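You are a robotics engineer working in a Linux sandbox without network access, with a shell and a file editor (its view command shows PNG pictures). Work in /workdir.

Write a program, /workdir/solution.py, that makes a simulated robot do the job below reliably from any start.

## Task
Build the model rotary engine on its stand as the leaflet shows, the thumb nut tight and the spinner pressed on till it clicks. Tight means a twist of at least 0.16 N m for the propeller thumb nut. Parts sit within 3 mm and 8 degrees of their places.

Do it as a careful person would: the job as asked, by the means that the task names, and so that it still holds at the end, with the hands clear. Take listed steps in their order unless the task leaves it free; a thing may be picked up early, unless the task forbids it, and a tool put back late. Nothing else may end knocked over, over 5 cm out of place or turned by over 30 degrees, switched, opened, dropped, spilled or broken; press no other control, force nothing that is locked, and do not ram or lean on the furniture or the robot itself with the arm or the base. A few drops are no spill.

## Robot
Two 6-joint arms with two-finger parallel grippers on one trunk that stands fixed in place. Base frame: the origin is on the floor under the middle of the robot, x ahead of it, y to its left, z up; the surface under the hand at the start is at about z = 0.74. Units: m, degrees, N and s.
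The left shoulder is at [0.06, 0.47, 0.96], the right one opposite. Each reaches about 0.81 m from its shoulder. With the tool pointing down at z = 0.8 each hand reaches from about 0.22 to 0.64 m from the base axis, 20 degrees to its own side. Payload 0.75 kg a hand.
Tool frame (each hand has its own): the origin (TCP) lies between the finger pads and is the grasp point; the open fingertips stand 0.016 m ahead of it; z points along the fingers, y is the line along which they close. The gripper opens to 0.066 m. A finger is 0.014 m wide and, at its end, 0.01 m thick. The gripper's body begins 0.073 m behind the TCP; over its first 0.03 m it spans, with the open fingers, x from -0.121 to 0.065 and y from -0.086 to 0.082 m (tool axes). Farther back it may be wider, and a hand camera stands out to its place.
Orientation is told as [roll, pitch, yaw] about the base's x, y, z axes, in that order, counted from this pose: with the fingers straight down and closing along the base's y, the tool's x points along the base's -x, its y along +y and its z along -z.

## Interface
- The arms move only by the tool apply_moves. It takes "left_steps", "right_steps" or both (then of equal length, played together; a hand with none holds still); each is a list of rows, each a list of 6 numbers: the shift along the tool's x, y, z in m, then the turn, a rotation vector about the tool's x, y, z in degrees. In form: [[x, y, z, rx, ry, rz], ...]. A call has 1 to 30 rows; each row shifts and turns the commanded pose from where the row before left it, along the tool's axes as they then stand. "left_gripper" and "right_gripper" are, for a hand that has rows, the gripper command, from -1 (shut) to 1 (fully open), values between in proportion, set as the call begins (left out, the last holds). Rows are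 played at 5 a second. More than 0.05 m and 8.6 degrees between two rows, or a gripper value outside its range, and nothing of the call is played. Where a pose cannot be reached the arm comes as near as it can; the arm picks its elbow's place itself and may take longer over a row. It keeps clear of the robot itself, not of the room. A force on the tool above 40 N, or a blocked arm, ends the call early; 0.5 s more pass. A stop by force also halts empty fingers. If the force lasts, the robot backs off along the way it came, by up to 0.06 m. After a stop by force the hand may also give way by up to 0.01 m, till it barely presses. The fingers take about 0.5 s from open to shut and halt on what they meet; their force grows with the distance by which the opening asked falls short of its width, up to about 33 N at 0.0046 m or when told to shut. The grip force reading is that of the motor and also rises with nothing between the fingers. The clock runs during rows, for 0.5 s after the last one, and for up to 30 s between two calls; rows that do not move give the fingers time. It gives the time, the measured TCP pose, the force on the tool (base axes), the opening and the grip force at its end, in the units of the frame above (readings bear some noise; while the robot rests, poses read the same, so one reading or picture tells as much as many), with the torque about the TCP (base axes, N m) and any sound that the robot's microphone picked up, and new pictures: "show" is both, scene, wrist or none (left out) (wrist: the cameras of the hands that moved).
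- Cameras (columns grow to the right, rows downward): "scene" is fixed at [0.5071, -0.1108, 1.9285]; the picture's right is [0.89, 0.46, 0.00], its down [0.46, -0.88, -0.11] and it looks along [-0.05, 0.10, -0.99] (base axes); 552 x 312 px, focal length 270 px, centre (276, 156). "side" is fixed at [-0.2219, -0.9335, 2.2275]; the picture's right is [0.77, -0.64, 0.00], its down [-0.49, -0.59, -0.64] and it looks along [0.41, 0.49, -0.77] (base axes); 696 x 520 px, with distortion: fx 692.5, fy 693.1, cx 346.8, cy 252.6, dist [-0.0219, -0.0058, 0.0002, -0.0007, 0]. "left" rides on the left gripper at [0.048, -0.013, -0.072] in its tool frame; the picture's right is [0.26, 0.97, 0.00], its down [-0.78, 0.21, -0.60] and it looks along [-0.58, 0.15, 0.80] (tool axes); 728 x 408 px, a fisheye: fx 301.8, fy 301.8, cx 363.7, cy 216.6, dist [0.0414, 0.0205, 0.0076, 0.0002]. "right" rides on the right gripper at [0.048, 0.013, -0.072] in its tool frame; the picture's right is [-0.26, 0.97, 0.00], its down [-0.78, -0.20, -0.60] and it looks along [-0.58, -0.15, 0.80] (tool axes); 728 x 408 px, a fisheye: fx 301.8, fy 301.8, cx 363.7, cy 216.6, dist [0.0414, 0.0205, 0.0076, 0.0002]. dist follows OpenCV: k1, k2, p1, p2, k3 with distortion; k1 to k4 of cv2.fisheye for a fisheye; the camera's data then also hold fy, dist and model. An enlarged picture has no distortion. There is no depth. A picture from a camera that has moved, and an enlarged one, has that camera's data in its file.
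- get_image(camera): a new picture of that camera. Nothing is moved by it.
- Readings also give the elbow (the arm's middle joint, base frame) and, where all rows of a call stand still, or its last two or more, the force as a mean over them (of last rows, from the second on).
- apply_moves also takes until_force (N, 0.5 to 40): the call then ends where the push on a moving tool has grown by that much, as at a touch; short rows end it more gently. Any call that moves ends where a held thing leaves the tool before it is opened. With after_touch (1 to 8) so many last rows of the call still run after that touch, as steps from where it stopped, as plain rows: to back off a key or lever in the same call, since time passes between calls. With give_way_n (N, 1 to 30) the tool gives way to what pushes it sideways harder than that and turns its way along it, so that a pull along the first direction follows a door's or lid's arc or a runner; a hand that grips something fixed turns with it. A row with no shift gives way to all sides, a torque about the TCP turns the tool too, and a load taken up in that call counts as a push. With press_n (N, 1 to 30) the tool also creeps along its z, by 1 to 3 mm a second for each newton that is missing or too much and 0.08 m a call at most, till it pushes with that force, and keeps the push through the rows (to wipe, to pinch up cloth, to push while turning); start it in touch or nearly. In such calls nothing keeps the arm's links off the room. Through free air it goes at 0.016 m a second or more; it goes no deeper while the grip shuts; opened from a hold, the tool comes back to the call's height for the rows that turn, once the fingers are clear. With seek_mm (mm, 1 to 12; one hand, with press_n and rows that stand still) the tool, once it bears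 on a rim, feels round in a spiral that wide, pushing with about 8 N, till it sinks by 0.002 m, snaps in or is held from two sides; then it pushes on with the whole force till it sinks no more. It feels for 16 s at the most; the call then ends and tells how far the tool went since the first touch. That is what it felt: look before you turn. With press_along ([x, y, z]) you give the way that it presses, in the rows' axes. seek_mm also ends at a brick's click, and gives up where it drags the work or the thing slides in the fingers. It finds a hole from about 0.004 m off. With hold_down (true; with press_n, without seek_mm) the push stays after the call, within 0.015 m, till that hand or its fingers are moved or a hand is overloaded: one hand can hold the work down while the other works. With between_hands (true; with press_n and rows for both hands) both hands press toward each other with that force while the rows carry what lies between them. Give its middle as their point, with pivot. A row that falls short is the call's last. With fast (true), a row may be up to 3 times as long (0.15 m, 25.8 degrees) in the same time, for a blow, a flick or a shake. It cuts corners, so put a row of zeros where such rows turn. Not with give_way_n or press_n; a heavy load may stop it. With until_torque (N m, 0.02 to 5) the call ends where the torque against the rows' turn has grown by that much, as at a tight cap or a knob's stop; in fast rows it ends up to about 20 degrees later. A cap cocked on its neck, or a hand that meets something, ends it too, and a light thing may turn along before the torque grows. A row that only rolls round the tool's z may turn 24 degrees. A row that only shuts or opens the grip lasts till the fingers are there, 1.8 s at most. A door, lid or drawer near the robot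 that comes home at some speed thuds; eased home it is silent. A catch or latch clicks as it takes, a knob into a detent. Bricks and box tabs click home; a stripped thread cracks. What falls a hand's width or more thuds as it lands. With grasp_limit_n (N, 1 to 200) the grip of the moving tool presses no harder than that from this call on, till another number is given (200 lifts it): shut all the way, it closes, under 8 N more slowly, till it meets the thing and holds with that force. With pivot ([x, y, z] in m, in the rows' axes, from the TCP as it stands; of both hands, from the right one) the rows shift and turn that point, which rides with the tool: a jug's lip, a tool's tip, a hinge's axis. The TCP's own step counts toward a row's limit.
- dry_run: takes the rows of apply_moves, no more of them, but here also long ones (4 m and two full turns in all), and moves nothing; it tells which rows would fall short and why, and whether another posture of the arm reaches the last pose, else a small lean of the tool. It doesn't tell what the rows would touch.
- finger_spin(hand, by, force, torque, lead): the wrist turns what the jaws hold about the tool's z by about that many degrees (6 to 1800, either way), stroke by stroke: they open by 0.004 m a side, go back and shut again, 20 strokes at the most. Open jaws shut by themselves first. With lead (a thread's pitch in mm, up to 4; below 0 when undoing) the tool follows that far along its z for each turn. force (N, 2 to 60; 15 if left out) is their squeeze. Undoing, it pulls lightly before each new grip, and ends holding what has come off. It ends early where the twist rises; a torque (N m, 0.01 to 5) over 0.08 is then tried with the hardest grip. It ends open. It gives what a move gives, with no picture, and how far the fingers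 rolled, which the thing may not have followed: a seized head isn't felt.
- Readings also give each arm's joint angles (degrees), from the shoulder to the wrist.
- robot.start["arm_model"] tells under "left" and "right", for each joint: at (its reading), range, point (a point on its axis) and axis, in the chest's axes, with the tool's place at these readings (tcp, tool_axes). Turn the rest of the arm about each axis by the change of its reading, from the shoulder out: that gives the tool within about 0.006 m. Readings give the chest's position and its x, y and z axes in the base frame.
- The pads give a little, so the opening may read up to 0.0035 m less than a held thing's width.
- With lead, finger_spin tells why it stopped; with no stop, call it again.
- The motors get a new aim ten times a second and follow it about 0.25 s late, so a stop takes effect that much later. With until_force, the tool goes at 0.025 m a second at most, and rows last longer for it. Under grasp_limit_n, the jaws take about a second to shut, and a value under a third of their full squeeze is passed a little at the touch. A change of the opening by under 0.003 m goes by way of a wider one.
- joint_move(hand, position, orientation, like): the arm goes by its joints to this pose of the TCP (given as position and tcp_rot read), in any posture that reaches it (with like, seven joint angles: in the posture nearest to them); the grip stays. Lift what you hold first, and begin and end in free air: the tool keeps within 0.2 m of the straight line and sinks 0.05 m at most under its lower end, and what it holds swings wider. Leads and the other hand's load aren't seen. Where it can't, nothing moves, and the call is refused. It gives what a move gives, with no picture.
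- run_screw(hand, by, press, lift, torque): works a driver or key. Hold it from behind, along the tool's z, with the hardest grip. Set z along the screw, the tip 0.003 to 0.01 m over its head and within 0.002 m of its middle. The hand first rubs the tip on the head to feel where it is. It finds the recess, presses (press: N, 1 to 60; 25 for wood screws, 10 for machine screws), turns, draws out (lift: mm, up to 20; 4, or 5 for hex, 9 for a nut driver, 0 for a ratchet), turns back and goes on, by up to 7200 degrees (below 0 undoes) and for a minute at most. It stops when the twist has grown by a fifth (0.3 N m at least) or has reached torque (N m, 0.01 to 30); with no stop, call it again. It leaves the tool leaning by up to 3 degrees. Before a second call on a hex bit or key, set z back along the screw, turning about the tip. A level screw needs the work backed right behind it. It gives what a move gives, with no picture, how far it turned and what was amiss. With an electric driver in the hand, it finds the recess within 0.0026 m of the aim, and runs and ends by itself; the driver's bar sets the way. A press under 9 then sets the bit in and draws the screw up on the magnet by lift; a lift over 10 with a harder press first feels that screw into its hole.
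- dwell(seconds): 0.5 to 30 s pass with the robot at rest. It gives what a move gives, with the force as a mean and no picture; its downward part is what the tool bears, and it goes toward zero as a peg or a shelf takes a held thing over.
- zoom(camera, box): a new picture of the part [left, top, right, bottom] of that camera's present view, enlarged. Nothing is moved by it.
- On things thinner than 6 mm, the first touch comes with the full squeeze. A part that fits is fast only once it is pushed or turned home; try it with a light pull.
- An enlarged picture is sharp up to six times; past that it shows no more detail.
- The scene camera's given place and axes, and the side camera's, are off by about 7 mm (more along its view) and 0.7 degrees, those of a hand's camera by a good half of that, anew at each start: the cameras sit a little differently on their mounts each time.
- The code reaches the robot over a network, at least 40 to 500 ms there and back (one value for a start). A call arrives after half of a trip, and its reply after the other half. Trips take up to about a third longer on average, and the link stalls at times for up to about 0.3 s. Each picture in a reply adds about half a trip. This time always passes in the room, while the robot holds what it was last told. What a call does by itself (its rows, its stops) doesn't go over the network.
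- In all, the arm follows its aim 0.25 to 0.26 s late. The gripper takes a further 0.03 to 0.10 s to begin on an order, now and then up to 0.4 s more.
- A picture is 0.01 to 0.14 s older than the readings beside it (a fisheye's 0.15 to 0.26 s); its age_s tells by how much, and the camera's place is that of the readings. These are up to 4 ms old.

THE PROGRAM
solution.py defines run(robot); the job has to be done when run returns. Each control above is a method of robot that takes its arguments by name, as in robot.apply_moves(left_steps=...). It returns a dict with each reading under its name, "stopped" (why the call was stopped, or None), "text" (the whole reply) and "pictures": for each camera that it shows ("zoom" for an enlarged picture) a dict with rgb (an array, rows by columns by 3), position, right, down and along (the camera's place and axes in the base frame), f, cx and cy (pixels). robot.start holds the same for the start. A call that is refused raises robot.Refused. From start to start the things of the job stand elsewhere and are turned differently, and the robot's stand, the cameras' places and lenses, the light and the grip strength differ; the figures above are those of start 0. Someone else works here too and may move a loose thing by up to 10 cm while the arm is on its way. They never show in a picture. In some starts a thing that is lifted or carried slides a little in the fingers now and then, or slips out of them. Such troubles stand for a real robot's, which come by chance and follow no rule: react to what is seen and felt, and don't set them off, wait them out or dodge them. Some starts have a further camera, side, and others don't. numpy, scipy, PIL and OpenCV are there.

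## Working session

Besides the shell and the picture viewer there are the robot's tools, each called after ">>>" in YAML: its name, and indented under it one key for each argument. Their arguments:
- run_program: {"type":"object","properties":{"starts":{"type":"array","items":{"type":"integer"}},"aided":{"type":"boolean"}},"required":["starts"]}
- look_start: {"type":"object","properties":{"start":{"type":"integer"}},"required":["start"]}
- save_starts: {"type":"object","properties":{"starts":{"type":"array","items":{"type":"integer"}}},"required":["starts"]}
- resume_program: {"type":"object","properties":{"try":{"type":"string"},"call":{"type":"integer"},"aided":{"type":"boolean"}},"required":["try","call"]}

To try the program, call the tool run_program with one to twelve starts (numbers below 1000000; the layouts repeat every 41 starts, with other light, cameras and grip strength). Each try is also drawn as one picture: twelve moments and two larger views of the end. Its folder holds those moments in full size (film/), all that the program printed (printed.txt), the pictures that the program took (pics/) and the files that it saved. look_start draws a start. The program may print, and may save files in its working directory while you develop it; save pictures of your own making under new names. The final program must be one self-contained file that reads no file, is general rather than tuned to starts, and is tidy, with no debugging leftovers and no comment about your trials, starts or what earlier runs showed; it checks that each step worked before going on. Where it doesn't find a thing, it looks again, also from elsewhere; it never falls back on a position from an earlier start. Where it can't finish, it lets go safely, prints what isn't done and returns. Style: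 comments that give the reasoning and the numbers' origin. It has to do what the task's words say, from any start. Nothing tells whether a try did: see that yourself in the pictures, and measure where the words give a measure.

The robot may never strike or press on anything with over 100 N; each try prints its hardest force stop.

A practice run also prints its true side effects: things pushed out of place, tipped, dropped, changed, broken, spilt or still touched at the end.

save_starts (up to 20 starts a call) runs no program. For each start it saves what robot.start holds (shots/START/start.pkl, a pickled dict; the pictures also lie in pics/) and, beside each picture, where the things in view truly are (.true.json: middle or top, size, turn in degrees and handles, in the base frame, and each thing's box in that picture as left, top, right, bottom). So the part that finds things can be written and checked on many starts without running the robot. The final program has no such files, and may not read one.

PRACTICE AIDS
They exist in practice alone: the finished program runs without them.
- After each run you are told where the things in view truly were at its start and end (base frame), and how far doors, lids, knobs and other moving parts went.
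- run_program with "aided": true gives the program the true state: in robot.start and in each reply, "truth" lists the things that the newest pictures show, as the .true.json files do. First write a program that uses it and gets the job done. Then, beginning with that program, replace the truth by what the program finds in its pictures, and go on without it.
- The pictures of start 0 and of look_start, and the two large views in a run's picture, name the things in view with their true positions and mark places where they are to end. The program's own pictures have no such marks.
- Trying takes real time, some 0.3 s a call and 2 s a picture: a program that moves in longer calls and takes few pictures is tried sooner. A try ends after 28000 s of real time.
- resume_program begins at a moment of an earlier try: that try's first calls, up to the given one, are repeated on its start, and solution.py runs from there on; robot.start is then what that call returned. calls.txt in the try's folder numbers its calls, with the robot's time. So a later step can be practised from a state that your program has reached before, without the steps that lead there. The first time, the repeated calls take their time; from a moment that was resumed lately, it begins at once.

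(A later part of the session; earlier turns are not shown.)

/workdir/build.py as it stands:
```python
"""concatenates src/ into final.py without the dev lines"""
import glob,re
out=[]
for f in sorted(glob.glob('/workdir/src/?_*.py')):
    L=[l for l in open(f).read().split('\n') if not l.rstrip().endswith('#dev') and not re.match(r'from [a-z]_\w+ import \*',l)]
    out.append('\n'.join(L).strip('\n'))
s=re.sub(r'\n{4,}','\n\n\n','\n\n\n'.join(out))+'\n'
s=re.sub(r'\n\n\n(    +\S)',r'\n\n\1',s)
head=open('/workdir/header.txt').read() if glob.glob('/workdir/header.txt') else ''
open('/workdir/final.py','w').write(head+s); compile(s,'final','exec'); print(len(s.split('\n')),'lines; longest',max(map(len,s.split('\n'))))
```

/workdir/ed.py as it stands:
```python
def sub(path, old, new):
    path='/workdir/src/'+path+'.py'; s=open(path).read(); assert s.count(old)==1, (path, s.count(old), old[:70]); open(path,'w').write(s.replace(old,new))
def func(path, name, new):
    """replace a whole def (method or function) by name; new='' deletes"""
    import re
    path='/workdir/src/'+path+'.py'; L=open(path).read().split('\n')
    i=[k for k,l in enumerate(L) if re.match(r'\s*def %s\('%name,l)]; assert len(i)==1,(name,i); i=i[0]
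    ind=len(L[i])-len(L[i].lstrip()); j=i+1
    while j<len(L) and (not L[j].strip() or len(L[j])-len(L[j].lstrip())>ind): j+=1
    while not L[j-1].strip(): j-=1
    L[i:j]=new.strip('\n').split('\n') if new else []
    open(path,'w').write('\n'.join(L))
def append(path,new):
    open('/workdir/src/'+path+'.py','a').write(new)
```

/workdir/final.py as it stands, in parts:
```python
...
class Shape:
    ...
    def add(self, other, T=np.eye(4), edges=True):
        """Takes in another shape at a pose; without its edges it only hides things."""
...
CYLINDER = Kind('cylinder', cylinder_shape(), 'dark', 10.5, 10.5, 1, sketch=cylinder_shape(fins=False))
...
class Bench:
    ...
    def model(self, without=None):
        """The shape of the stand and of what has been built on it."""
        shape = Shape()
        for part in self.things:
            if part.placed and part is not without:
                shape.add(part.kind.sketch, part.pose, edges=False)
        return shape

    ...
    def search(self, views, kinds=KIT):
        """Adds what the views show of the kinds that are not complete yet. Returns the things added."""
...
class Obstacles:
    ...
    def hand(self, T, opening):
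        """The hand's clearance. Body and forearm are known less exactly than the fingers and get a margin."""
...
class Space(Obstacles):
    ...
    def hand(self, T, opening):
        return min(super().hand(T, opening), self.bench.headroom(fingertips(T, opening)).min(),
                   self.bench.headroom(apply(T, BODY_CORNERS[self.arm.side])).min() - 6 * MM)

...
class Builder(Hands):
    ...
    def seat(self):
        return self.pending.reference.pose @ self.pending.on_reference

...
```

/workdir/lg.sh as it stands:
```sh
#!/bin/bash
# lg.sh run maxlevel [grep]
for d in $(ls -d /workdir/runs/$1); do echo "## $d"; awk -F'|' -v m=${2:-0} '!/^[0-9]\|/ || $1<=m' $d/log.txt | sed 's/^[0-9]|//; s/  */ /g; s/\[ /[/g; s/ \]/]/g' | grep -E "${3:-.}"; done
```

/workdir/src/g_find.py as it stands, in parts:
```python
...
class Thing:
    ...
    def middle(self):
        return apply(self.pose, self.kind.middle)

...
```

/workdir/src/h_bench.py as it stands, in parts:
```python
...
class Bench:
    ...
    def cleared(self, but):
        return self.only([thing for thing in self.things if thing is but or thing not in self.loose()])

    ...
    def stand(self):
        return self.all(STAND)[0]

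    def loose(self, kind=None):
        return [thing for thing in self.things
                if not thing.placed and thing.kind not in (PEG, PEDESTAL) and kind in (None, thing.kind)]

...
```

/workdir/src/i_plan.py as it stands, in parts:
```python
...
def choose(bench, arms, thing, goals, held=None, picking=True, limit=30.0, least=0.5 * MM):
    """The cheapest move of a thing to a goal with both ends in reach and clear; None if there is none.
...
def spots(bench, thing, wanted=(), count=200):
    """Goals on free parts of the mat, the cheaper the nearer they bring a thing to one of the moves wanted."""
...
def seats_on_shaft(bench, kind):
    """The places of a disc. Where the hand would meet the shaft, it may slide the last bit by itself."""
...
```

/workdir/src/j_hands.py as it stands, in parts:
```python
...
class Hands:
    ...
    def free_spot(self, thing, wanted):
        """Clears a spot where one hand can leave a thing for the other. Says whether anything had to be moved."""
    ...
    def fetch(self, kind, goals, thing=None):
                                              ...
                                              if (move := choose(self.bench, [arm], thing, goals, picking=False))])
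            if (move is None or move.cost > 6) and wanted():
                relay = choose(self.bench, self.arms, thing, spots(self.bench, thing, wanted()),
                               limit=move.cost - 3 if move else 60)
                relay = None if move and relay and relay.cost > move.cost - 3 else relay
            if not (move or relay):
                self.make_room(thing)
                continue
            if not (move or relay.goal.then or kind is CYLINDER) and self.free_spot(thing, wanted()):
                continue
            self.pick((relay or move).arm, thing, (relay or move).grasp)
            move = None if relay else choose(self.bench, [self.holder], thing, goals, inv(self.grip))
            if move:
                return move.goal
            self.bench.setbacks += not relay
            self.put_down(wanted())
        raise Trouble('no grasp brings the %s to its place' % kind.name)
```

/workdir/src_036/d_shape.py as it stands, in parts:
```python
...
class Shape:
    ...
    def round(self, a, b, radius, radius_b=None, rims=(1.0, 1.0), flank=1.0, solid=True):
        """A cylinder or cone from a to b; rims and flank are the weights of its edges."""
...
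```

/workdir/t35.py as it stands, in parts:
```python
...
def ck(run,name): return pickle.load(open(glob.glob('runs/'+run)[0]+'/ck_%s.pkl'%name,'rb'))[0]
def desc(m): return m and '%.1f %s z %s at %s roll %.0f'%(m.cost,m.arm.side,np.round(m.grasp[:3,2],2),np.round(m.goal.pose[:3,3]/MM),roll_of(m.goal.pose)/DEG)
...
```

```bash
cd /workdir && cat src/a_geom.py | head -40; cat src/c_arm.py | sed -n 1,443p
```

```text
import collections
import copy
import functools
import itertools
import re

import cv2
import numpy as np
from scipy.spatial import ConvexHull, cKDTree
from scipy.spatial.transform import Rotation

MM = 0.001
DEG = np.pi / 180
X, Y, Z = np.eye(3)
HOOKS = {}  #dev
def log(*a, **k): HOOKS.get('log', print)(*a, **k)  #dev
def show(*a, **k): HOOKS.get('show', lambda *a, **k: 0)(*a, **k)  #dev
U = np.r_[[MM] * 3, [DEG] * 3]  #dev


# ---------------------------------------------------------------- poses and cameras

def pose(position=(0, 0, 0), axes=None):
    """A 4 x 4 matrix from a position and a 3 x 3 matrix whose columns are the axes."""
    T = np.eye(4)
    T[:3, 3] = position
    if axes is not None:
        T[:3, :3] = axes
    return T


def turn(vector):
    """The 3 x 3 matrix of a rotation vector."""
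    return cv2.Rodrigues(np.asarray(vector, float).reshape(3))[0]


def turn_of(R):
    """The rotation vector of a pose or a 3 x 3 matrix."""
    return Rotation.from_matrix(R[:3, :3]).as_rotvec()

from b_grid import *

# ---------------------------------------------------------------- the arms

HAND_DOWN = np.diag([-1.0, 1.0, -1.0])      # the tool's axes at roll, pitch and yaw 0
JOINTS = [0, 1, 3, 4, 5, 6]                 # the third of the seven readings belongs to no joint
FULL_OPENING = 66 * MM
KINK = np.arctan2(0.06, 0.3)                # the elbow lies this much ahead of the upper arm's own line


class Trouble(Exception):
    """A step did not go as it should."""


class Arm:
    """One arm, with the errors of its readings learnt from what its camera sees.

    Poses are in the mat's frame: z = 0 on the mat, x and y along its grid, the origin near the robot's.
    Joint angles q are always those of the readings.
    """

    # What is learnt, with its spread as the task's words give it: six joint offsets, the place and
    # lean of the arm's foot, the camera's seat on the hand, and the sag of shoulder, elbow and wrist.
    SPREAD = np.r_[[2.5 * DEG] * 6, [15 * MM] * 2, 6 * MM, [1 * DEG] * 3, [4 * MM] * 3, [0.5 * DEG] * 3, [0.3 * DEG] * 3]
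    # Each joint's stiffness in N m per radian, from the force readings against the joint's lag.
    STIFFNESS = np.array([100, 90, 200, 40, 100, 10.0])

    def __init__(self, robot, side, mat, sounds):
        self.robot, self.side, self.mat, self.sounds = robot, side, mat, sounds
        start = robot.start
        model, chest = start['arm_model'][side], pose(start['chest position'], np.transpose(start['chest axes']))
        self.at = np.radians(model['at'])[JOINTS]
        # Within its range, elbow and wrist are kept from going straight, where they follow badly.
        self.low = np.maximum(np.radians(model['range'])[JOINTS, 0], np.radians([-180, -180, 28, -115, 7, -180]))
        self.high = np.minimum(np.radians(model['range'])[JOINTS, 1], np.radians([180, 180, 165, 115, 112, 180]))
        self.points = apply(chest, np.array(model['point'])[JOINTS])
        self.axes = unit(np.array(model['axis'])[JOINTS]) @ chest[:3, :3].T
        self.home = self.read_pose(start)
        self.lens = start['pictures'][side]
        self.seat = inv(self.home) @ camera_pose(self.lens)
        self.shoulder = apply(inv(mat), self.points[1])
        self.errors = np.zeros(len(self.SPREAD))
        self.sightings, self.calibrated = [], False
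        self.q = self.at.copy()
        self.aim = self.at.copy()
        self.slack = np.zeros(6)            # how far the middle of each joint's play lies off the expected
        self.command = self.home.copy()
        self.opening, self.squeeze = start[side + '_opening'], 0.0
        self.stopped, self.twist = None, 0.0

    # ---- kinematics

    def read_pose(self, reply):
        axes = Rotation.from_euler('xyz', reply[self.side + '_tcp_rot'], degrees=True).as_matrix()
        return pose(reply[self.side + '_position'], axes @ HAND_DOWN)

    def chain(self, q):
        """The tool's pose by the robot's own model, and each joint's axis and a point on it."""
        R, t = np.eye(3), np.zeros(3)
        axes, points = np.empty((6, 3)), np.empty((6, 3))
        for j in range(6):
            axes[j], points[j] = R @ self.axes[j], R @ self.points[j] + t
            R = R @ turn(self.axes[j] * (q[j] - self.at[j]))
            t = points[j] - R @ self.points[j]
        return pose(t, R) @ self.home, axes, points

    def foot(self, errors):
        return inv(self.mat) @ pose(self.points[1] + errors[6:9], turn(errors[9:12])) @ pose(-self.points[1])

    def true_chain(self, q, errors=None):
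        """The same, in the mat's frame and with the errors learnt."""
        e = self.errors if errors is None else errors
        lean = np.array([q[1] + KINK, q[1] + q[2], q[1] + q[2] + q[4]])      # of upper arm, forearm and hand
        load = np.cumsum((np.sin(lean) * [1.0, 0.7, 0.2])[::-1])[::-1]
        T, axes, points = self.chain(q + e[:6] + np.array([0, e[18] * load[0], e[19] * load[1], 0, e[20] * load[2], 0]))
        foot = self.foot(e)
        return foot @ T, axes @ foot[:3, :3].T, apply(foot, points)

    def camera_seat(self, errors=None):
        e = self.errors if errors is None else errors
        return nudged(self.seat, e[12:18])

    def camera(self, q=None):
        return self.true_chain(self.q if q is None else q)[0] @ self.camera_seat()

    def tool(self, q=None):
        return self.true_chain(self.q if q is None else q)[0]

    @staticmethod
    def jacobian(T, axes, points):
        return np.c_[np.cross(axes, T[:3, 3] - points), axes].T

    def _solve(self, chain, T, q):
        for _ in range(25):
            here, axes, points = chain(q)
            miss = gap(here, T)
            if np.abs(miss).max() < 2e-6:
                return q
            J = self.jacobian(here, axes, points)
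            step = np.linalg.solve(J.T @ J + 1e-7 * np.eye(6), J.T @ miss)
            q = q + step * min(1, 0.4 / np.abs(step).max())
        return None

    def rough(self, poses):
        """Joint angles for many tool poses at once, elbow up and wrist unflipped, from the arm's triangle.

        A pose beyond reach gives a straight elbow, which the limits rule out.
        """
        poses = inv(self.foot(self.errors)) @ poses
        upper, fore, hand = self.points[2] - self.points[1], self.points[4] - self.points[2], self.home[:3, 3] - self.points[4]
        y, z = poses[..., :3, 1], poses[..., :3, 2]
        to_wrist = poses[..., :3, 3] - norm(hand) * z - self.points[1]
        reach, a, b = norm(to_wrist), norm(upper), norm(fore)
        elbow = np.arccos(np.clip((reach ** 2 - a ** 2 - b ** 2) / (2 * a * b), -1, 1))
        lean = np.arccos(to_wrist[..., 2] / reach) - np.arctan2(b * np.sin(elbow), a + b * np.cos(elbow))
        azimuth = np.arctan2(to_wrist[..., 1], to_wrist[..., 0])
        forearm = radial(azimuth) * np.sin(lean + elbow)[..., None] + Z * np.cos(lean + elbow)[..., None]
        level, hinge = radial(azimuth + np.pi / 2), unit(np.cross(forearm, z))

        def angle(u, v, axis):
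            return np.arctan2(np.sum(np.cross(u, v) * axis, -1), np.sum(u * v, -1))

        return np.stack([azimuth * self.axes[0, 2], lean - KINK, elbow + KINK,
                         angle(level, hinge, forearm) * np.sign(self.axes[3] @ fore), angle(forearm, z, hinge),
                         angle(hinge, y, z) * np.sign(self.axes[5] @ hand)], -1) - self.errors[:6]

    def solve(self, T, spare=3 * DEG):
        """The joint angles for a tool pose; None where there are none."""
        q = self.rough(T)
        q = self._solve(self.true_chain, T, q) if self.within_limits(q, spare - 4 * DEG) else None
        return q if q is not None and self.within_limits(q, spare) else None

    def within_limits(self, q, spare=3 * DEG):
        return np.all((q > self.low + spare) & (q < self.high - spare), -1)

    def toward(self, T, q):
        """Joint angles near q for a pose on the way: its place counts, its orientation may give."""
        first, W = q, np.diag([1, 1, 1, 0.01, 0.01, 0.01])
        for _ in range(8):
            here, axes, points = self.true_chain(q)
            J = self.jacobian(here, axes, points)
            H, g = J.T @ W @ J + 1e-4 * np.eye(6), J.T @ W @ gap(here, T) + 1e-4 * (first - q)
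            step = np.linalg.solve(H, g)
            stuck = (q <= self.low) & (step < 0) | (q >= self.high) & (step > 0)
            step = np.linalg.solve(H + np.diag(1e3 * stuck), g)       # a joint at its limit leaves the work to the others
            q = np.clip(q + step * min(1, 0.4 / max(np.abs(step).max(), 1e-9)), self.low, self.high)
            if np.abs(step).max() < 0.01 * DEG:
                break
        return q

    def strain(self, poses):
        """How awkward each pose is: 0 for an easy one, infinite out of reach."""
        q = self.rough(poses)
        _, _, elbow, roll, pitch, spin = np.moveaxis(q, -1, 0) / DEG
        over = np.maximum([(55 - elbow) / 15, (elbow - 135) / 15, (28 - pitch) / 12, (pitch - 95) / 10, (abs(spin) - 140) / 25], 0)
        return np.where(self.within_limits(q, 5 * DEG), (over ** 2).sum(0) + 0.5 * (roll / 90) ** 2, np.inf)

    # ---- learning the errors

    def sight(self, view):
        """Notes where the mat's grid shows the camera to be, up to whole squares. Says whether it did."""
        C = fit_grid(view, view.pose, 0.03 if self.calibrated else 0.2)
        if C is None or self.calibrated and norm(gap(view.pose, C)[:3]) > 6 * MM:
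            return False
        H = grid_terms(view, C, 0.5)[0] / 0.3 ** 2 + np.diag(np.r_[[1.0] * 3, [0.01] * 3])
        floor = np.diag(np.r_[[0.2 * MM] * 3, [0.04 * DEG] * 3] ** 2)       # what the model leaves unexplained
        self.sightings = self.sightings[:8] + self.sightings[8:][-24:] + [(view.q, C, np.linalg.inv(H) + floor)]
        if self.calibrated:
            self.refit()
            view.pose = self.camera(view.q)
        return True

    def calibrate(self, phase=None):
        """Settles on which square each sighting lies, and returns where the grid lies against the robot's axes.

        The lines' directions and spacing alone fix the errors to a few millimetres, which tells the squares.
        """
        self.refit(False)
        misses = np.array([gap(self.camera(q), C)[:2] for q, C, _ in self.sightings])
        own = np.angle(np.exp(2j * np.pi * misses / GRID).sum(0)) / (2 * np.pi) * GRID
        own = own if phase is None else phase + wrap(own - phase, GRID)
        self.sightings = [(q, shifted(C, np.r_[own + wrap(miss - own, GRID) - miss, 0]), covariance)
                          for (q, C, covariance), miss in zip(self.sightings, misses)]
        self.refit()
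        self.refit()
        self.calibrated = True
        return own

    def shift_frame(self, by):
        """Takes all sightings to lie some whole squares farther along the grid."""
        self.sightings = [(q, shifted(C, by), covariance) for q, C, covariance in self.sightings]
        self.errors[6:9] += by
        self.refit()

    def refit(self, squares_known=True):
        for _ in range(2 if squares_known else 4):
            H, g = np.diag(self.SPREAD ** -2), self.errors / self.SPREAD ** 2
            for q, C, covariance in self.sightings:
                miss, J = self._sighting_terms(q, C)
                W = np.linalg.inv(covariance + (0 if squares_known else np.diag([1.0, 1.0, 0, 0, 0, 0])))
                if self.calibrated:
                    W = W / (1 + miss @ W @ miss / 50)
                H, g = H + J.T @ W @ J, g + J.T @ W @ miss
            self.errors = self.errors - np.linalg.solve(H, g)

    def _sighting_terms(self, q, C):
        T, axes, points = self.true_chain(q)
        here = T @ self.camera_seat()
        joints = self.jacobian(here, axes, points)
        lean = np.array([q[1] + KINK, q[1] + q[2], q[1] + q[2] + q[4]])
        load = np.cumsum((np.sin(lean) * [1.0, 0.7, 0.2])[::-1])[::-1]
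        foot = self.jacobian(here, np.eye(3), points[1])
        J = np.c_[joints, np.eye(6)[:, :3], foot, np.kron(np.eye(2), T[:3, :3]), joints[:, [1, 2, 4]] * load]
        return gap(C, here), J

    # ---- moving

    def _heard(self, reply):
        """Joint angles and pose are each rounded; together they tell the angles more finely."""
        rough = q = np.radians(reply[self.side + '_joint angles'])[JOINTS]
        read, W = self.read_pose(reply), np.diag(np.r_[[0.06 * MM] * 3, [0.04 * DEG] * 3] ** -2)
        for _ in range(2):
            T, axes, points = self.chain(q)
            J, firm = self.jacobian(T, axes, points), (0.04 * DEG) ** -2
            q = q + np.linalg.solve(J.T @ W @ J + firm * np.eye(6), J.T @ W @ gap(T, read) + firm * (rough - q))
        self.q = q
        self.opening, self.squeeze = reply[self.side + '_opening'], reply[self.side + '_gripper_force']
        self.stopped, self.twist = reply['stopped'], reply[self.side + '_torque'][2]
        self.sounds += re.findall(r'\w+', ' '.join(re.findall(r'^heard:(.*)', reply['text'], re.MULTILINE)))
        if self.stopped:        # a stop leaves the commanded pose at the measured one
            self.aim, self.command = q.copy(), read

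    def jump(self, q):
        """Goes by the joints to these angles. As the pose is told outright, the commanded pose is then known."""
        T = self.chain(q)[0]
        angles = Rotation.from_matrix(T[:3, :3] @ HAND_DOWN).as_euler('xyz', degrees=True)
        self.aim, self.command = q.copy(), T
        self._heard(self.robot.joint_move(hand=self.side, position=T[:3, 3].tolist(), orientation=angles.tolist(),
                                          like=np.insert(q / DEG, 2, 0).tolist()))

    def play_of(self, q):
        """The middle and the half width of the band of aim less angle in which friction holds each joint still.

        The arm's weight bears on the shoulder's band in proportion to the reach.
        """
        reach = 0.3 * (np.sin(q[1] + KINK) + np.sin(q[1] + q[2])) + 0.1 * np.sin(q[1] + q[2] + q[4])
        middle = np.array([0, -0.45 - 1.85 * reach, -0.3, 0, 0, 0]) * DEG
        return middle + self.slack, np.array([0.15, 0.75 + 0.75 * reach, 0.4, 0.1, 0.2, 0.15]) * DEG

    def send(self, poses, opening=None, still=0, **options):
        """Sends the commanded pose through a list of poses. Rows are rounded as the robot rounds them."""
        rows = []
        for T in poses:
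            step = inv(self.command) @ T
            shift, roll = np.round(step[:3, 3], 4), np.round(turn_of(step) / DEG, 2)
            rows.append([*shift.tolist(), *roll.tolist()])
            self.command = self.command @ pose(shift, turn(roll * DEG))
        rows += [[0.0] * 6] * max(still, not rows)
        if opening is not None:
            options[self.side + '_gripper'] = float(np.clip(2 * opening / FULL_OPENING - 1, -1, 1))
        for first in range(0, len(rows), 30):
            self._heard(self.robot.apply_moves(**{self.side + '_steps': rows[first:first + 30]}, **options))
            if self.stopped:
                break

    def play(self, aims, **options):
        """Sends the arm through a list of joint aims, in rows within the allowed size."""
        poses = [self.command]
        for aim in aims:
            count = 1
            while True:
                more = [self.chain(self.aim + (aim - self.aim) * (i + 1) / count)[0] for i in range(count)]
                steps = np.array([gap(a, b) for a, b in zip(poses[-1:] + more, more)])
                size = max(norm(steps[:, :3]).max() / 0.049, norm(steps[:, 3:]).max() / (8.5 * DEG))
                if size <= 1:
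                    break
                count = int(np.ceil(count * size))
            poses += more
            self.aim = aim.copy()
        self.send(poses[1:], **options)

    def _note_play(self, way):
        """A joint that has just turned one way rests at that edge of its band; any other lies inside it."""
        middle, half = self.play_of(self.q)
        lag = self.aim - self.q - middle
        self.slack = (self.slack + np.where(way != 0, lag - way * half, lag - np.clip(lag, -half, half))).clip(-2 * DEG, 2 * DEG)

    def straining(self, force):
        """How far the joints' aims must lead for the tool to push with a force."""
        return self.jacobian(*self.true_chain(self.q))[:3].T @ force / self.STIFFNESS

    def give(self, force):
        """How far a free tool moves when told to push with a force."""
        return self.jacobian(*self.true_chain(self.q))[:3] @ self.straining(force)

    def follow(self, path, learn=False, push=np.zeros(3), **options):
        """Moves through joint angles, each joint led by its play in the direction that it turns."""
        if np.abs(path[-1] - self.q).max() > 8 * DEG:       # most of a large slack belongs to the posture that is left
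            self.slack = self.slack.clip(-0.6 * DEG, 0.6 * DEG)
        aims, last, start = [], self.q, self.q
        lead = self.aim - self.q
        for q in path:
            middle, half = self.play_of(q)
            way = np.clip((q - last) / (0.06 * DEG), -1, 1)
            lead = middle + way * half + (1 - np.abs(way)) * np.clip(lead - middle, -half, half)
            aims.append(q + lead + self.straining(push))
            last = q
        self.play(aims, **options)
        if learn and not self.stopped:
            self._note_play(np.where((np.abs(way) == 1) & ((self.q - start) * way > 0.1 * DEG), way, 0))

    def creep(self, by, weights=(1, 1, 0.3), learn=True, **options):
        """Shifts the tool a little without a turn of the commanded pose, which would land about 1 mm astray.

        The shift to command is the one whose effect, through the joints' play, comes nearest.
        """
        to_aims = np.linalg.inv(self.jacobian(*self.chain(self.aim)))[:, :3]
        J, (middle, half), start = self.jacobian(*self.true_chain(self.q))[:3], self.play_of(self.q), self.q
        lattice = np.stack(np.meshgrid(*[np.arange(-7, 8)] * 3), -1).reshape(-1, 3)
        best = np.array(by, float)
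        for pitch in (1.2 * MM, 0.3 * MM, 0.1 * MM):
            shifts = best + lattice * pitch
            lag = self.aim + shifts @ to_aims.T - start - middle
            effect = (lag - np.clip(lag, -half, half)) @ J.T
            best = shifts[np.argmin(norm((effect - by) * weights) ** 2 + 0.001 * norm(shifts - by) ** 2)]
        aim = self._solve(self.chain, shifted(self.command, best), self.aim)
        way, self.aim = np.sign(aim - self.aim), aim
        self.send([shifted(self.command, best)], **options)
        if learn and not self.stopped:      # a joint that turns against its aim has been pushed, and tells nothing of its play
            self._note_play(np.where((self.q - start) * way > 0.08 * DEG, way, 0))

    def settle(self, T, within=1 * MM, height=1.5 * MM, lean=1 * DEG, tries=8):
        """Brings the tool to a pose nearby, by its readings. Says whether it got there."""
        for _ in range(tries):
            miss = gap(self.tool(), T)
            if norm(miss[:2]) < within and abs(miss[2]) < height and norm(miss[3:]) < lean:
                return True
            if norm(miss[3:]) > lean or miss[2] > height or norm(miss[:3]) > 6 * MM:
                q = self.solve(T, 0)
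                if q is None:
                    return False
                self.follow([q], learn=True, still=1)
            else:
                self.creep(np.r_[miss[:2], min(miss[2], 0)], still=1)
            if self.stopped:
                return False
        return False

    def sink(self, T, step=8 * MM, within=0.7 * MM, way=Z, free=2 * MM):
        """Lowers the tool onto a pose, from a direction, in short steps steered by the readings. Returns the height left.

        More than free above the pose a stall is put down to the joints' friction, and the steps go on adding up,
        to about 10 N at most. Lower down it is taken for a touch, and each step asks only for itself.
        """
        stalls, owed, slack = 0, 0.0, self.slack
        while owed < self.give(10 * Z)[2]:
            miss = gap(self.tool(), T)[:3]
            touched = stalls * (miss[2] > -free)
            if miss[2] > -within or touched > 1 or stalls > 4 or stalls and self.stopped:
                break
            down, height = min(max(-0.8 * miss[2], 1 * MM), 2.5 * MM if stalls else step), self.tool()[2, 3]
            aside = miss + way / way[2] * max(-miss[2] - down, 0)
            self.creep(np.r_[aside[:2] * (not touched), -down - 2 * MM * touched], learn=not touched)
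            owed += down + 2 * MM * touched - (height - self.tool()[2, 3])
            stalls = stalls + 1 if height - self.tool()[2, 3] < 0.25 * down or self.stopped else 0
            slack = slack if stalls else self.slack
            log('   sink', gap(T, self.tool()) / U, self.stopped or '', self.slack[1:3] / DEG, level=2)  #dev
        self.slack = slack      # what a touch has held back is no friction
        return self.tool()[2, 3] - T[2, 3]

    def stir(self, aloft, poses, free):
        """Lowers the tool while it goes to and fro through some poses, with a push that grows slowly from nothing.

        As long as it is more than free above them, it heads for the pose aloft instead.
        """
        done = 0
        for _ in range(len(poses) + 6):
            left = self.tool()[2, 3] - aloft[2, 3]
            if done == len(poses) or left < 0.3 * MM or self.stopped:
                return
            miss = gap(self.tool(), aloft if left > free else poses[done])
            done += left <= free
            self.creep(np.r_[miss[:2], -MM * (1.5 if left > free else min(0.4 + 0.4 * done, 2))], learn=left > free)
            log('   stir', done, gap(poses[0], self.tool()) / U, self.stopped or '', self.slack[1:3] / DEG, level=2)  #dev

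    def line(self, T, step=0.04, start=None):
        """Joint angles along the straight way to a tool pose; None if that pose is out of reach."""
        start = self.q if start is None else start
        goal, here = self.solve(T, 0), self.tool(start)
        if goal is None:
            return None
        count = int(max(1, np.ceil(norm(T[:3, 3] - here[:3, 3]) / step), np.ceil(np.abs(goal - start).max() / (8 * DEG))))
        path = []
        for i in range(1, count):
            q = start + (goal - start) * i / count
            path.append(self.toward(pose(here[:3, 3] + (T[:3, 3] - here[:3, 3]) * i / count, self.tool(q)[:3, :3]), q))
        return path + [goal]

    # ---- looking

    def rest(self):
        """Waits till the arm has all but stopped, and reads where."""
        for _ in range(6):
            before = self.tool()
            self.send([])
            if norm(gap(before, self.tool())[:3]) < 0.5 * MM:
                return

    def zoom(self, box):
        """An enlarged picture, taken at rest, since a picture is older than the readings."""
        self.rest()
        view = View(self.robot.zoom(camera=self.side, box=[int(round(b)) for b in box])['pictures']['zoom'])
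        view.q, view.side, view.opening = self.q.copy(), self.side, self.opening
        self.place(view)
        return view

    def zoom_on(self, points, margin=6):
        """An enlarged picture of some points in the mat's frame."""
        pixels = to_pixels(self.lens, apply(inv(self.camera()), points))
        size = np.array(self.lens['rgb'].shape[1::-1])
        low = np.clip(pixels.min(0) - margin, 0, size - 40)
        return self.zoom([*low, *np.clip(pixels.max(0) + margin, low + 40, size)])

    def place(self, view):
        """Works out anew where a picture of this arm's was taken, with all that has been learnt since."""
        view.pose, view.tool = self.camera(view.q), self.tool(view.q)

    def looking(self, target, distance, swing=0.0, lean=0.0, aside=0.0):
        """The most upright tool pose in reach that shows a point in the open space just ahead of the fingers.

        The line of sight leans away from the shoulder by lean at least, and sideways by aside; swing turns
        the hand about it.
        """
        eye = self.seat[:3, 3]
        ray = unit([0, 0, 0.085] - eye)
        upright = turn(unit(np.cross(HAND_DOWN @ ray, -Z)) * np.arccos(ray[2])) @ HAND_DOWN
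        outward = turn(Z * np.arctan2(*(target - self.shoulder)[1::-1]))
        for angle in np.arange(lean, 75 * DEG, 5 * DEG):
            R = outward @ turn(-Y * angle) @ turn(X * aside) @ turn(Z * swing) @ upright
            T = pose(target - R @ (eye + ray * distance), R)
            if self.strain(T) < 2.5:
                return T
        return None
```

```bash
cd /workdir && cat > t64.py <<'E'
from t33 import *
from t35 import ck,desc
for run,name in (('036*589','cylinder_9'),('036*584','cylinder_9')):
    job=ck(run,name); b=job.bench; t=b.loose(COVER)[0]; goals=seats_on_shaft(b,t.kind)
    print(run,np.round(b.stand.middle/MM),[(x.kind.name[:12],*np.round(x.middle[:2]/MM).astype(int).tolist()) for x in b.loose()])
    w=[m for a in job.arms if (m:=choose(b,[a],t,goals,picking=False))]; print([desc(m) for m in w])
    r=choose(b,job.arms,t,spots(b,t,w),limit=60); print(' relay',desc(r),r and r.goal.then and r.goal.then.arm.side)
    c=b.cleared(t); r=choose(c,job.arms,t,spots(c,t,w),limit=60); print(' bare relay',desc(r),r and r.goal.then and r.goal.then.arm.side, 'bare direct',desc(choose(c,job.arms,t,goals)))
E
python3 t64.py; ./lg.sh '036*584' 1 'choose|shut|TROUBLE|STEP' | sed -n '/STEP crankcase cover/,/STEP push/p' | cut -c1-170
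```

```text
036*589 [545.  20.   7.] [('propeller', 438, -77), ('push rod rin', 655, -368), ('crankcase co', 379, -365), ('propeller bo', 449, -176), ('thumb nut', 434, -272), ('washer', 460, -335), ('spinner', 539, -216)]
['14.7 right z [ 0.54  0.2  -0.82] at [545.  20.  74.] roll 0', '4.4 left z [ 0.21  0.37 -0.91] at [545.  20.  74.] roll -0']
 relay 5.7 right z [ 0.  0. -1.] at [ 375. -105.    0.] roll 0 left
 bare relay 5.2 right z [ 0.  0. -1.] at [375. -65.   0.] roll 0 left bare direct 15.2 right z [ 0.54  0.2  -0.82] at [545.  20.  74.] roll 0
036*584 [504.  80.   7.] [('propeller', 342, 81), ('push rod rin', 564, -302), ('crankcase co', 485, -100), ('propeller bo', 410, -102), ('thumb nut', 397, -28), ('washer', 421, -274), ('spinner', 383, -181)]
['14.8 right z [ 0.54  0.2  -0.82] at [504.  80.  78.] roll -0', '1.4 left z [ 0.09 -0.15 -0.98] at [504.  80.  78.] roll -0']
 relay 13.4 right z [ 0.  0. -1.] at [ 335. -105.    0.] roll 0 None
 bare relay 1.9 right z [ 0.  0. -1.] at [355.  35.   0.] roll 0 left bare direct None
1380|2204 STEP crankcase cover
1392|2227 choose crankcase cover right cost 7.3 z [0. 0. -1.] tip [2. 14. 2.] at [495. -125. 0.] roll 0 28
1411|2257 shut 62.2 32.8 [0.85 0.9 -2.21 -0.06 -0.11 0.32]
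1412|2260 TROUBLE the crankcase cover slipped out of the fingers
1441|2307 choose crankcase cover right cost 7.7 z [0. 0. -1.] tip [-7. -12. 2.] at [495. -125. 0.] roll 0 11
1457|2332 shut 62.8 32.9 [-0.3 1.16 -1.55 0.29 -0.33 0.64]
1460|2335 choose crankcase cover right cost 8.5 z [0.01 0. -1.] tip [-6. -11. -0.] at [495. -125. 1.] roll 0 104
1492|2385 choose crankcase cover right cost 7.6 z [0.54 0.2 -0.82] tip [-11. -4. 4.] at [505. 80. 78.] roll -0 3
1511|2414 shut 59.2 32.7 [0.19 -1.33 -2.83 0.8 0.44 -0.54]
1514|2417 choose crankcase cover right cost 5.3 z [0.57 0.18 -0.8] tip [-20. -6. 1.] at [505. 80. 78.] roll -0 2
1598|2537 STEP push rod ring
```

```bash
cd /workdir && python3 - <<'E'
from ed import *
sub('j_hands',"""            if not (move or relay.goal.then or kind is CYLINDER) and self.free_spot(thing, wanted()):
                continue
""","""            stuck = (move is None or move.cost > 12) and not (relay and relay.goal.then)
            if stuck and kind is not CYLINDER and self.free_spot(thing, wanted()):
                continue
""")
open('header.txt','w').write('''"""Builds the model rotary engine on its stand, in the leaflet's order.

The arms' readings are off by millimetres and degrees, and the parts fit within fractions of a millimetre. So:

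- The grid on the cutting mat is the ruler. Each hand's camera sights it to learn its arm's errors.
- Each part has an edge model, which is fitted to enlarged pictures: on the mat, in the fingers, and on the model.
  The models' sizes, in millimetres, were measured against the grid.
- A grasp is chosen so that both the part and its seat are in reach and the hand is clear of everything.
  Where there is none, the part is first laid elsewhere on the mat, for another grasp or for the other hand.
- Just above its seat, both hands' cameras see the part and the model together, so the arms' errors cancel.
- Each part is then looked for at its seat. The nut is checked by its height and the twist, the spinner by its click.
  After a mishap the hands go clear, the stand and the part are sought again, and the step begins anew.
"""
''')
E
python3 build.py; python3 -m pyflakes final.py 2>&1 | head; python3 - <<'E'
import ast,builtins,re,collections
s=open('/workdir/final.py').read(); t=ast.parse(s)
names=collections.Counter(); defs=set()
for n in ast.walk(t):
    if isinstance(n,ast.Name):
        if isinstance(n.ctx,ast.Load): names[n.id]+=1
        else: defs.add(n.id)
    elif isinstance(n,ast.Attribute): names[n.attr]+= isinstance(n.ctx,ast.Load)
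    elif isinstance(n,(ast.FunctionDef,ast.ClassDef)): defs.add(n.name)
    elif isinstance(n,ast.arg): defs.add(n.arg)
    elif isinstance(n,ast.alias): defs.add(n.asname or n.name)
    elif isinstance(n,ast.ExceptHandler) and n.name: defs.add(n.name)
print('never used',sorted(d for d in defs if not names[d]))
print('undefined',sorted({n.id for n in ast.walk(t) if isinstance(n,ast.Name) and n.id not in defs and not hasattr(builtins,n.id)}))
print('attr set not read',sorted({n.attr for n in ast.walk(t) if isinstance(n,ast.Attribute) and isinstance(n.ctx,ast.Store) and not names[n.attr]}))
# unused / undefined locals per function
import symtable
def walk(st):
    if st.get_type()=='function':
        for sy in st.get_symbols():
            if sy.is_global() and not hasattr(builtins,sy.get_name()) and sy.get_name() not in G: print('global?',st.get_name(),sy.get_name())
    for c in st.get_children(): walk(c)
top=symtable.symtable(s,'f','exec'); G={x.get_name() for x in top.get_symbols() if x.is_assigned() or x.is_imported() or x.is_namespace()}; walk(top)
for f in ast.walk(t):
    if isinstance(f,ast.FunctionDef):
        st={n.id for n in ast.walk(f) if isinstance(n,ast.Name) and isinstance(n.ctx,ast.Store)}|{a.arg for a in f.args.args}; ld={n.id for n in ast.walk(f) if isinstance(n,ast.Name) and isinstance(n.ctx,ast.Load)}
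        if st-ld-{'_','self'}: print('unused in',f.name,st-ld-{'_','self'})
for i,l in enumerate(s.split('\n')):
    if len(l)>138: print(i+1,len(l),l.strip()[:60])
print([l for l in s.split('\n') if re.search(r'probe|merit =|log\(\'|show\(|HOOKS',l)])
E
```

```text
3220 lines; longest 152
python3.13: No module named pyflakes
never used ['_', 'endwise']
undefined []
attr set not read ['grid_quality']
unused in fit_shape {'vote'}
unused in search {'score'}
unused in take_bearings {'before', 'ok'}
unused in grasp {'before'}
1445 143 score, angle = self.cylinder_score() if kind is CYLINDER els
1560 152 for base in (flat, flat @ centre @ spun(Z * np.pi) @ inv(cen
1766 146 if (not self.on_mat(point, 0.01 if kind in (PEG, PEDESTAL) e
1949 144 before, after = (turn(X * flat) @ turn(Z * angle * DEG) @ tu
2209 142 points = apply(thing.pose, thing.kind.radius * radial(np.ara
2728 139 return [other for other in self.bench.loose() if other is no
2738 143 self.bench.reserved = (apply(move.goal.seat, thing.kind.clou
2875 139 arm.follow([arm.toward(self.tool_for(nudged(low, np.r_[0, 0,
2947 143 points = np.concatenate([extent(Thing(thing.kind, shifted(se
3130 142 angle, twist = self.stroke(nut, swing, np.linspace(yaws[0], 
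[]
```

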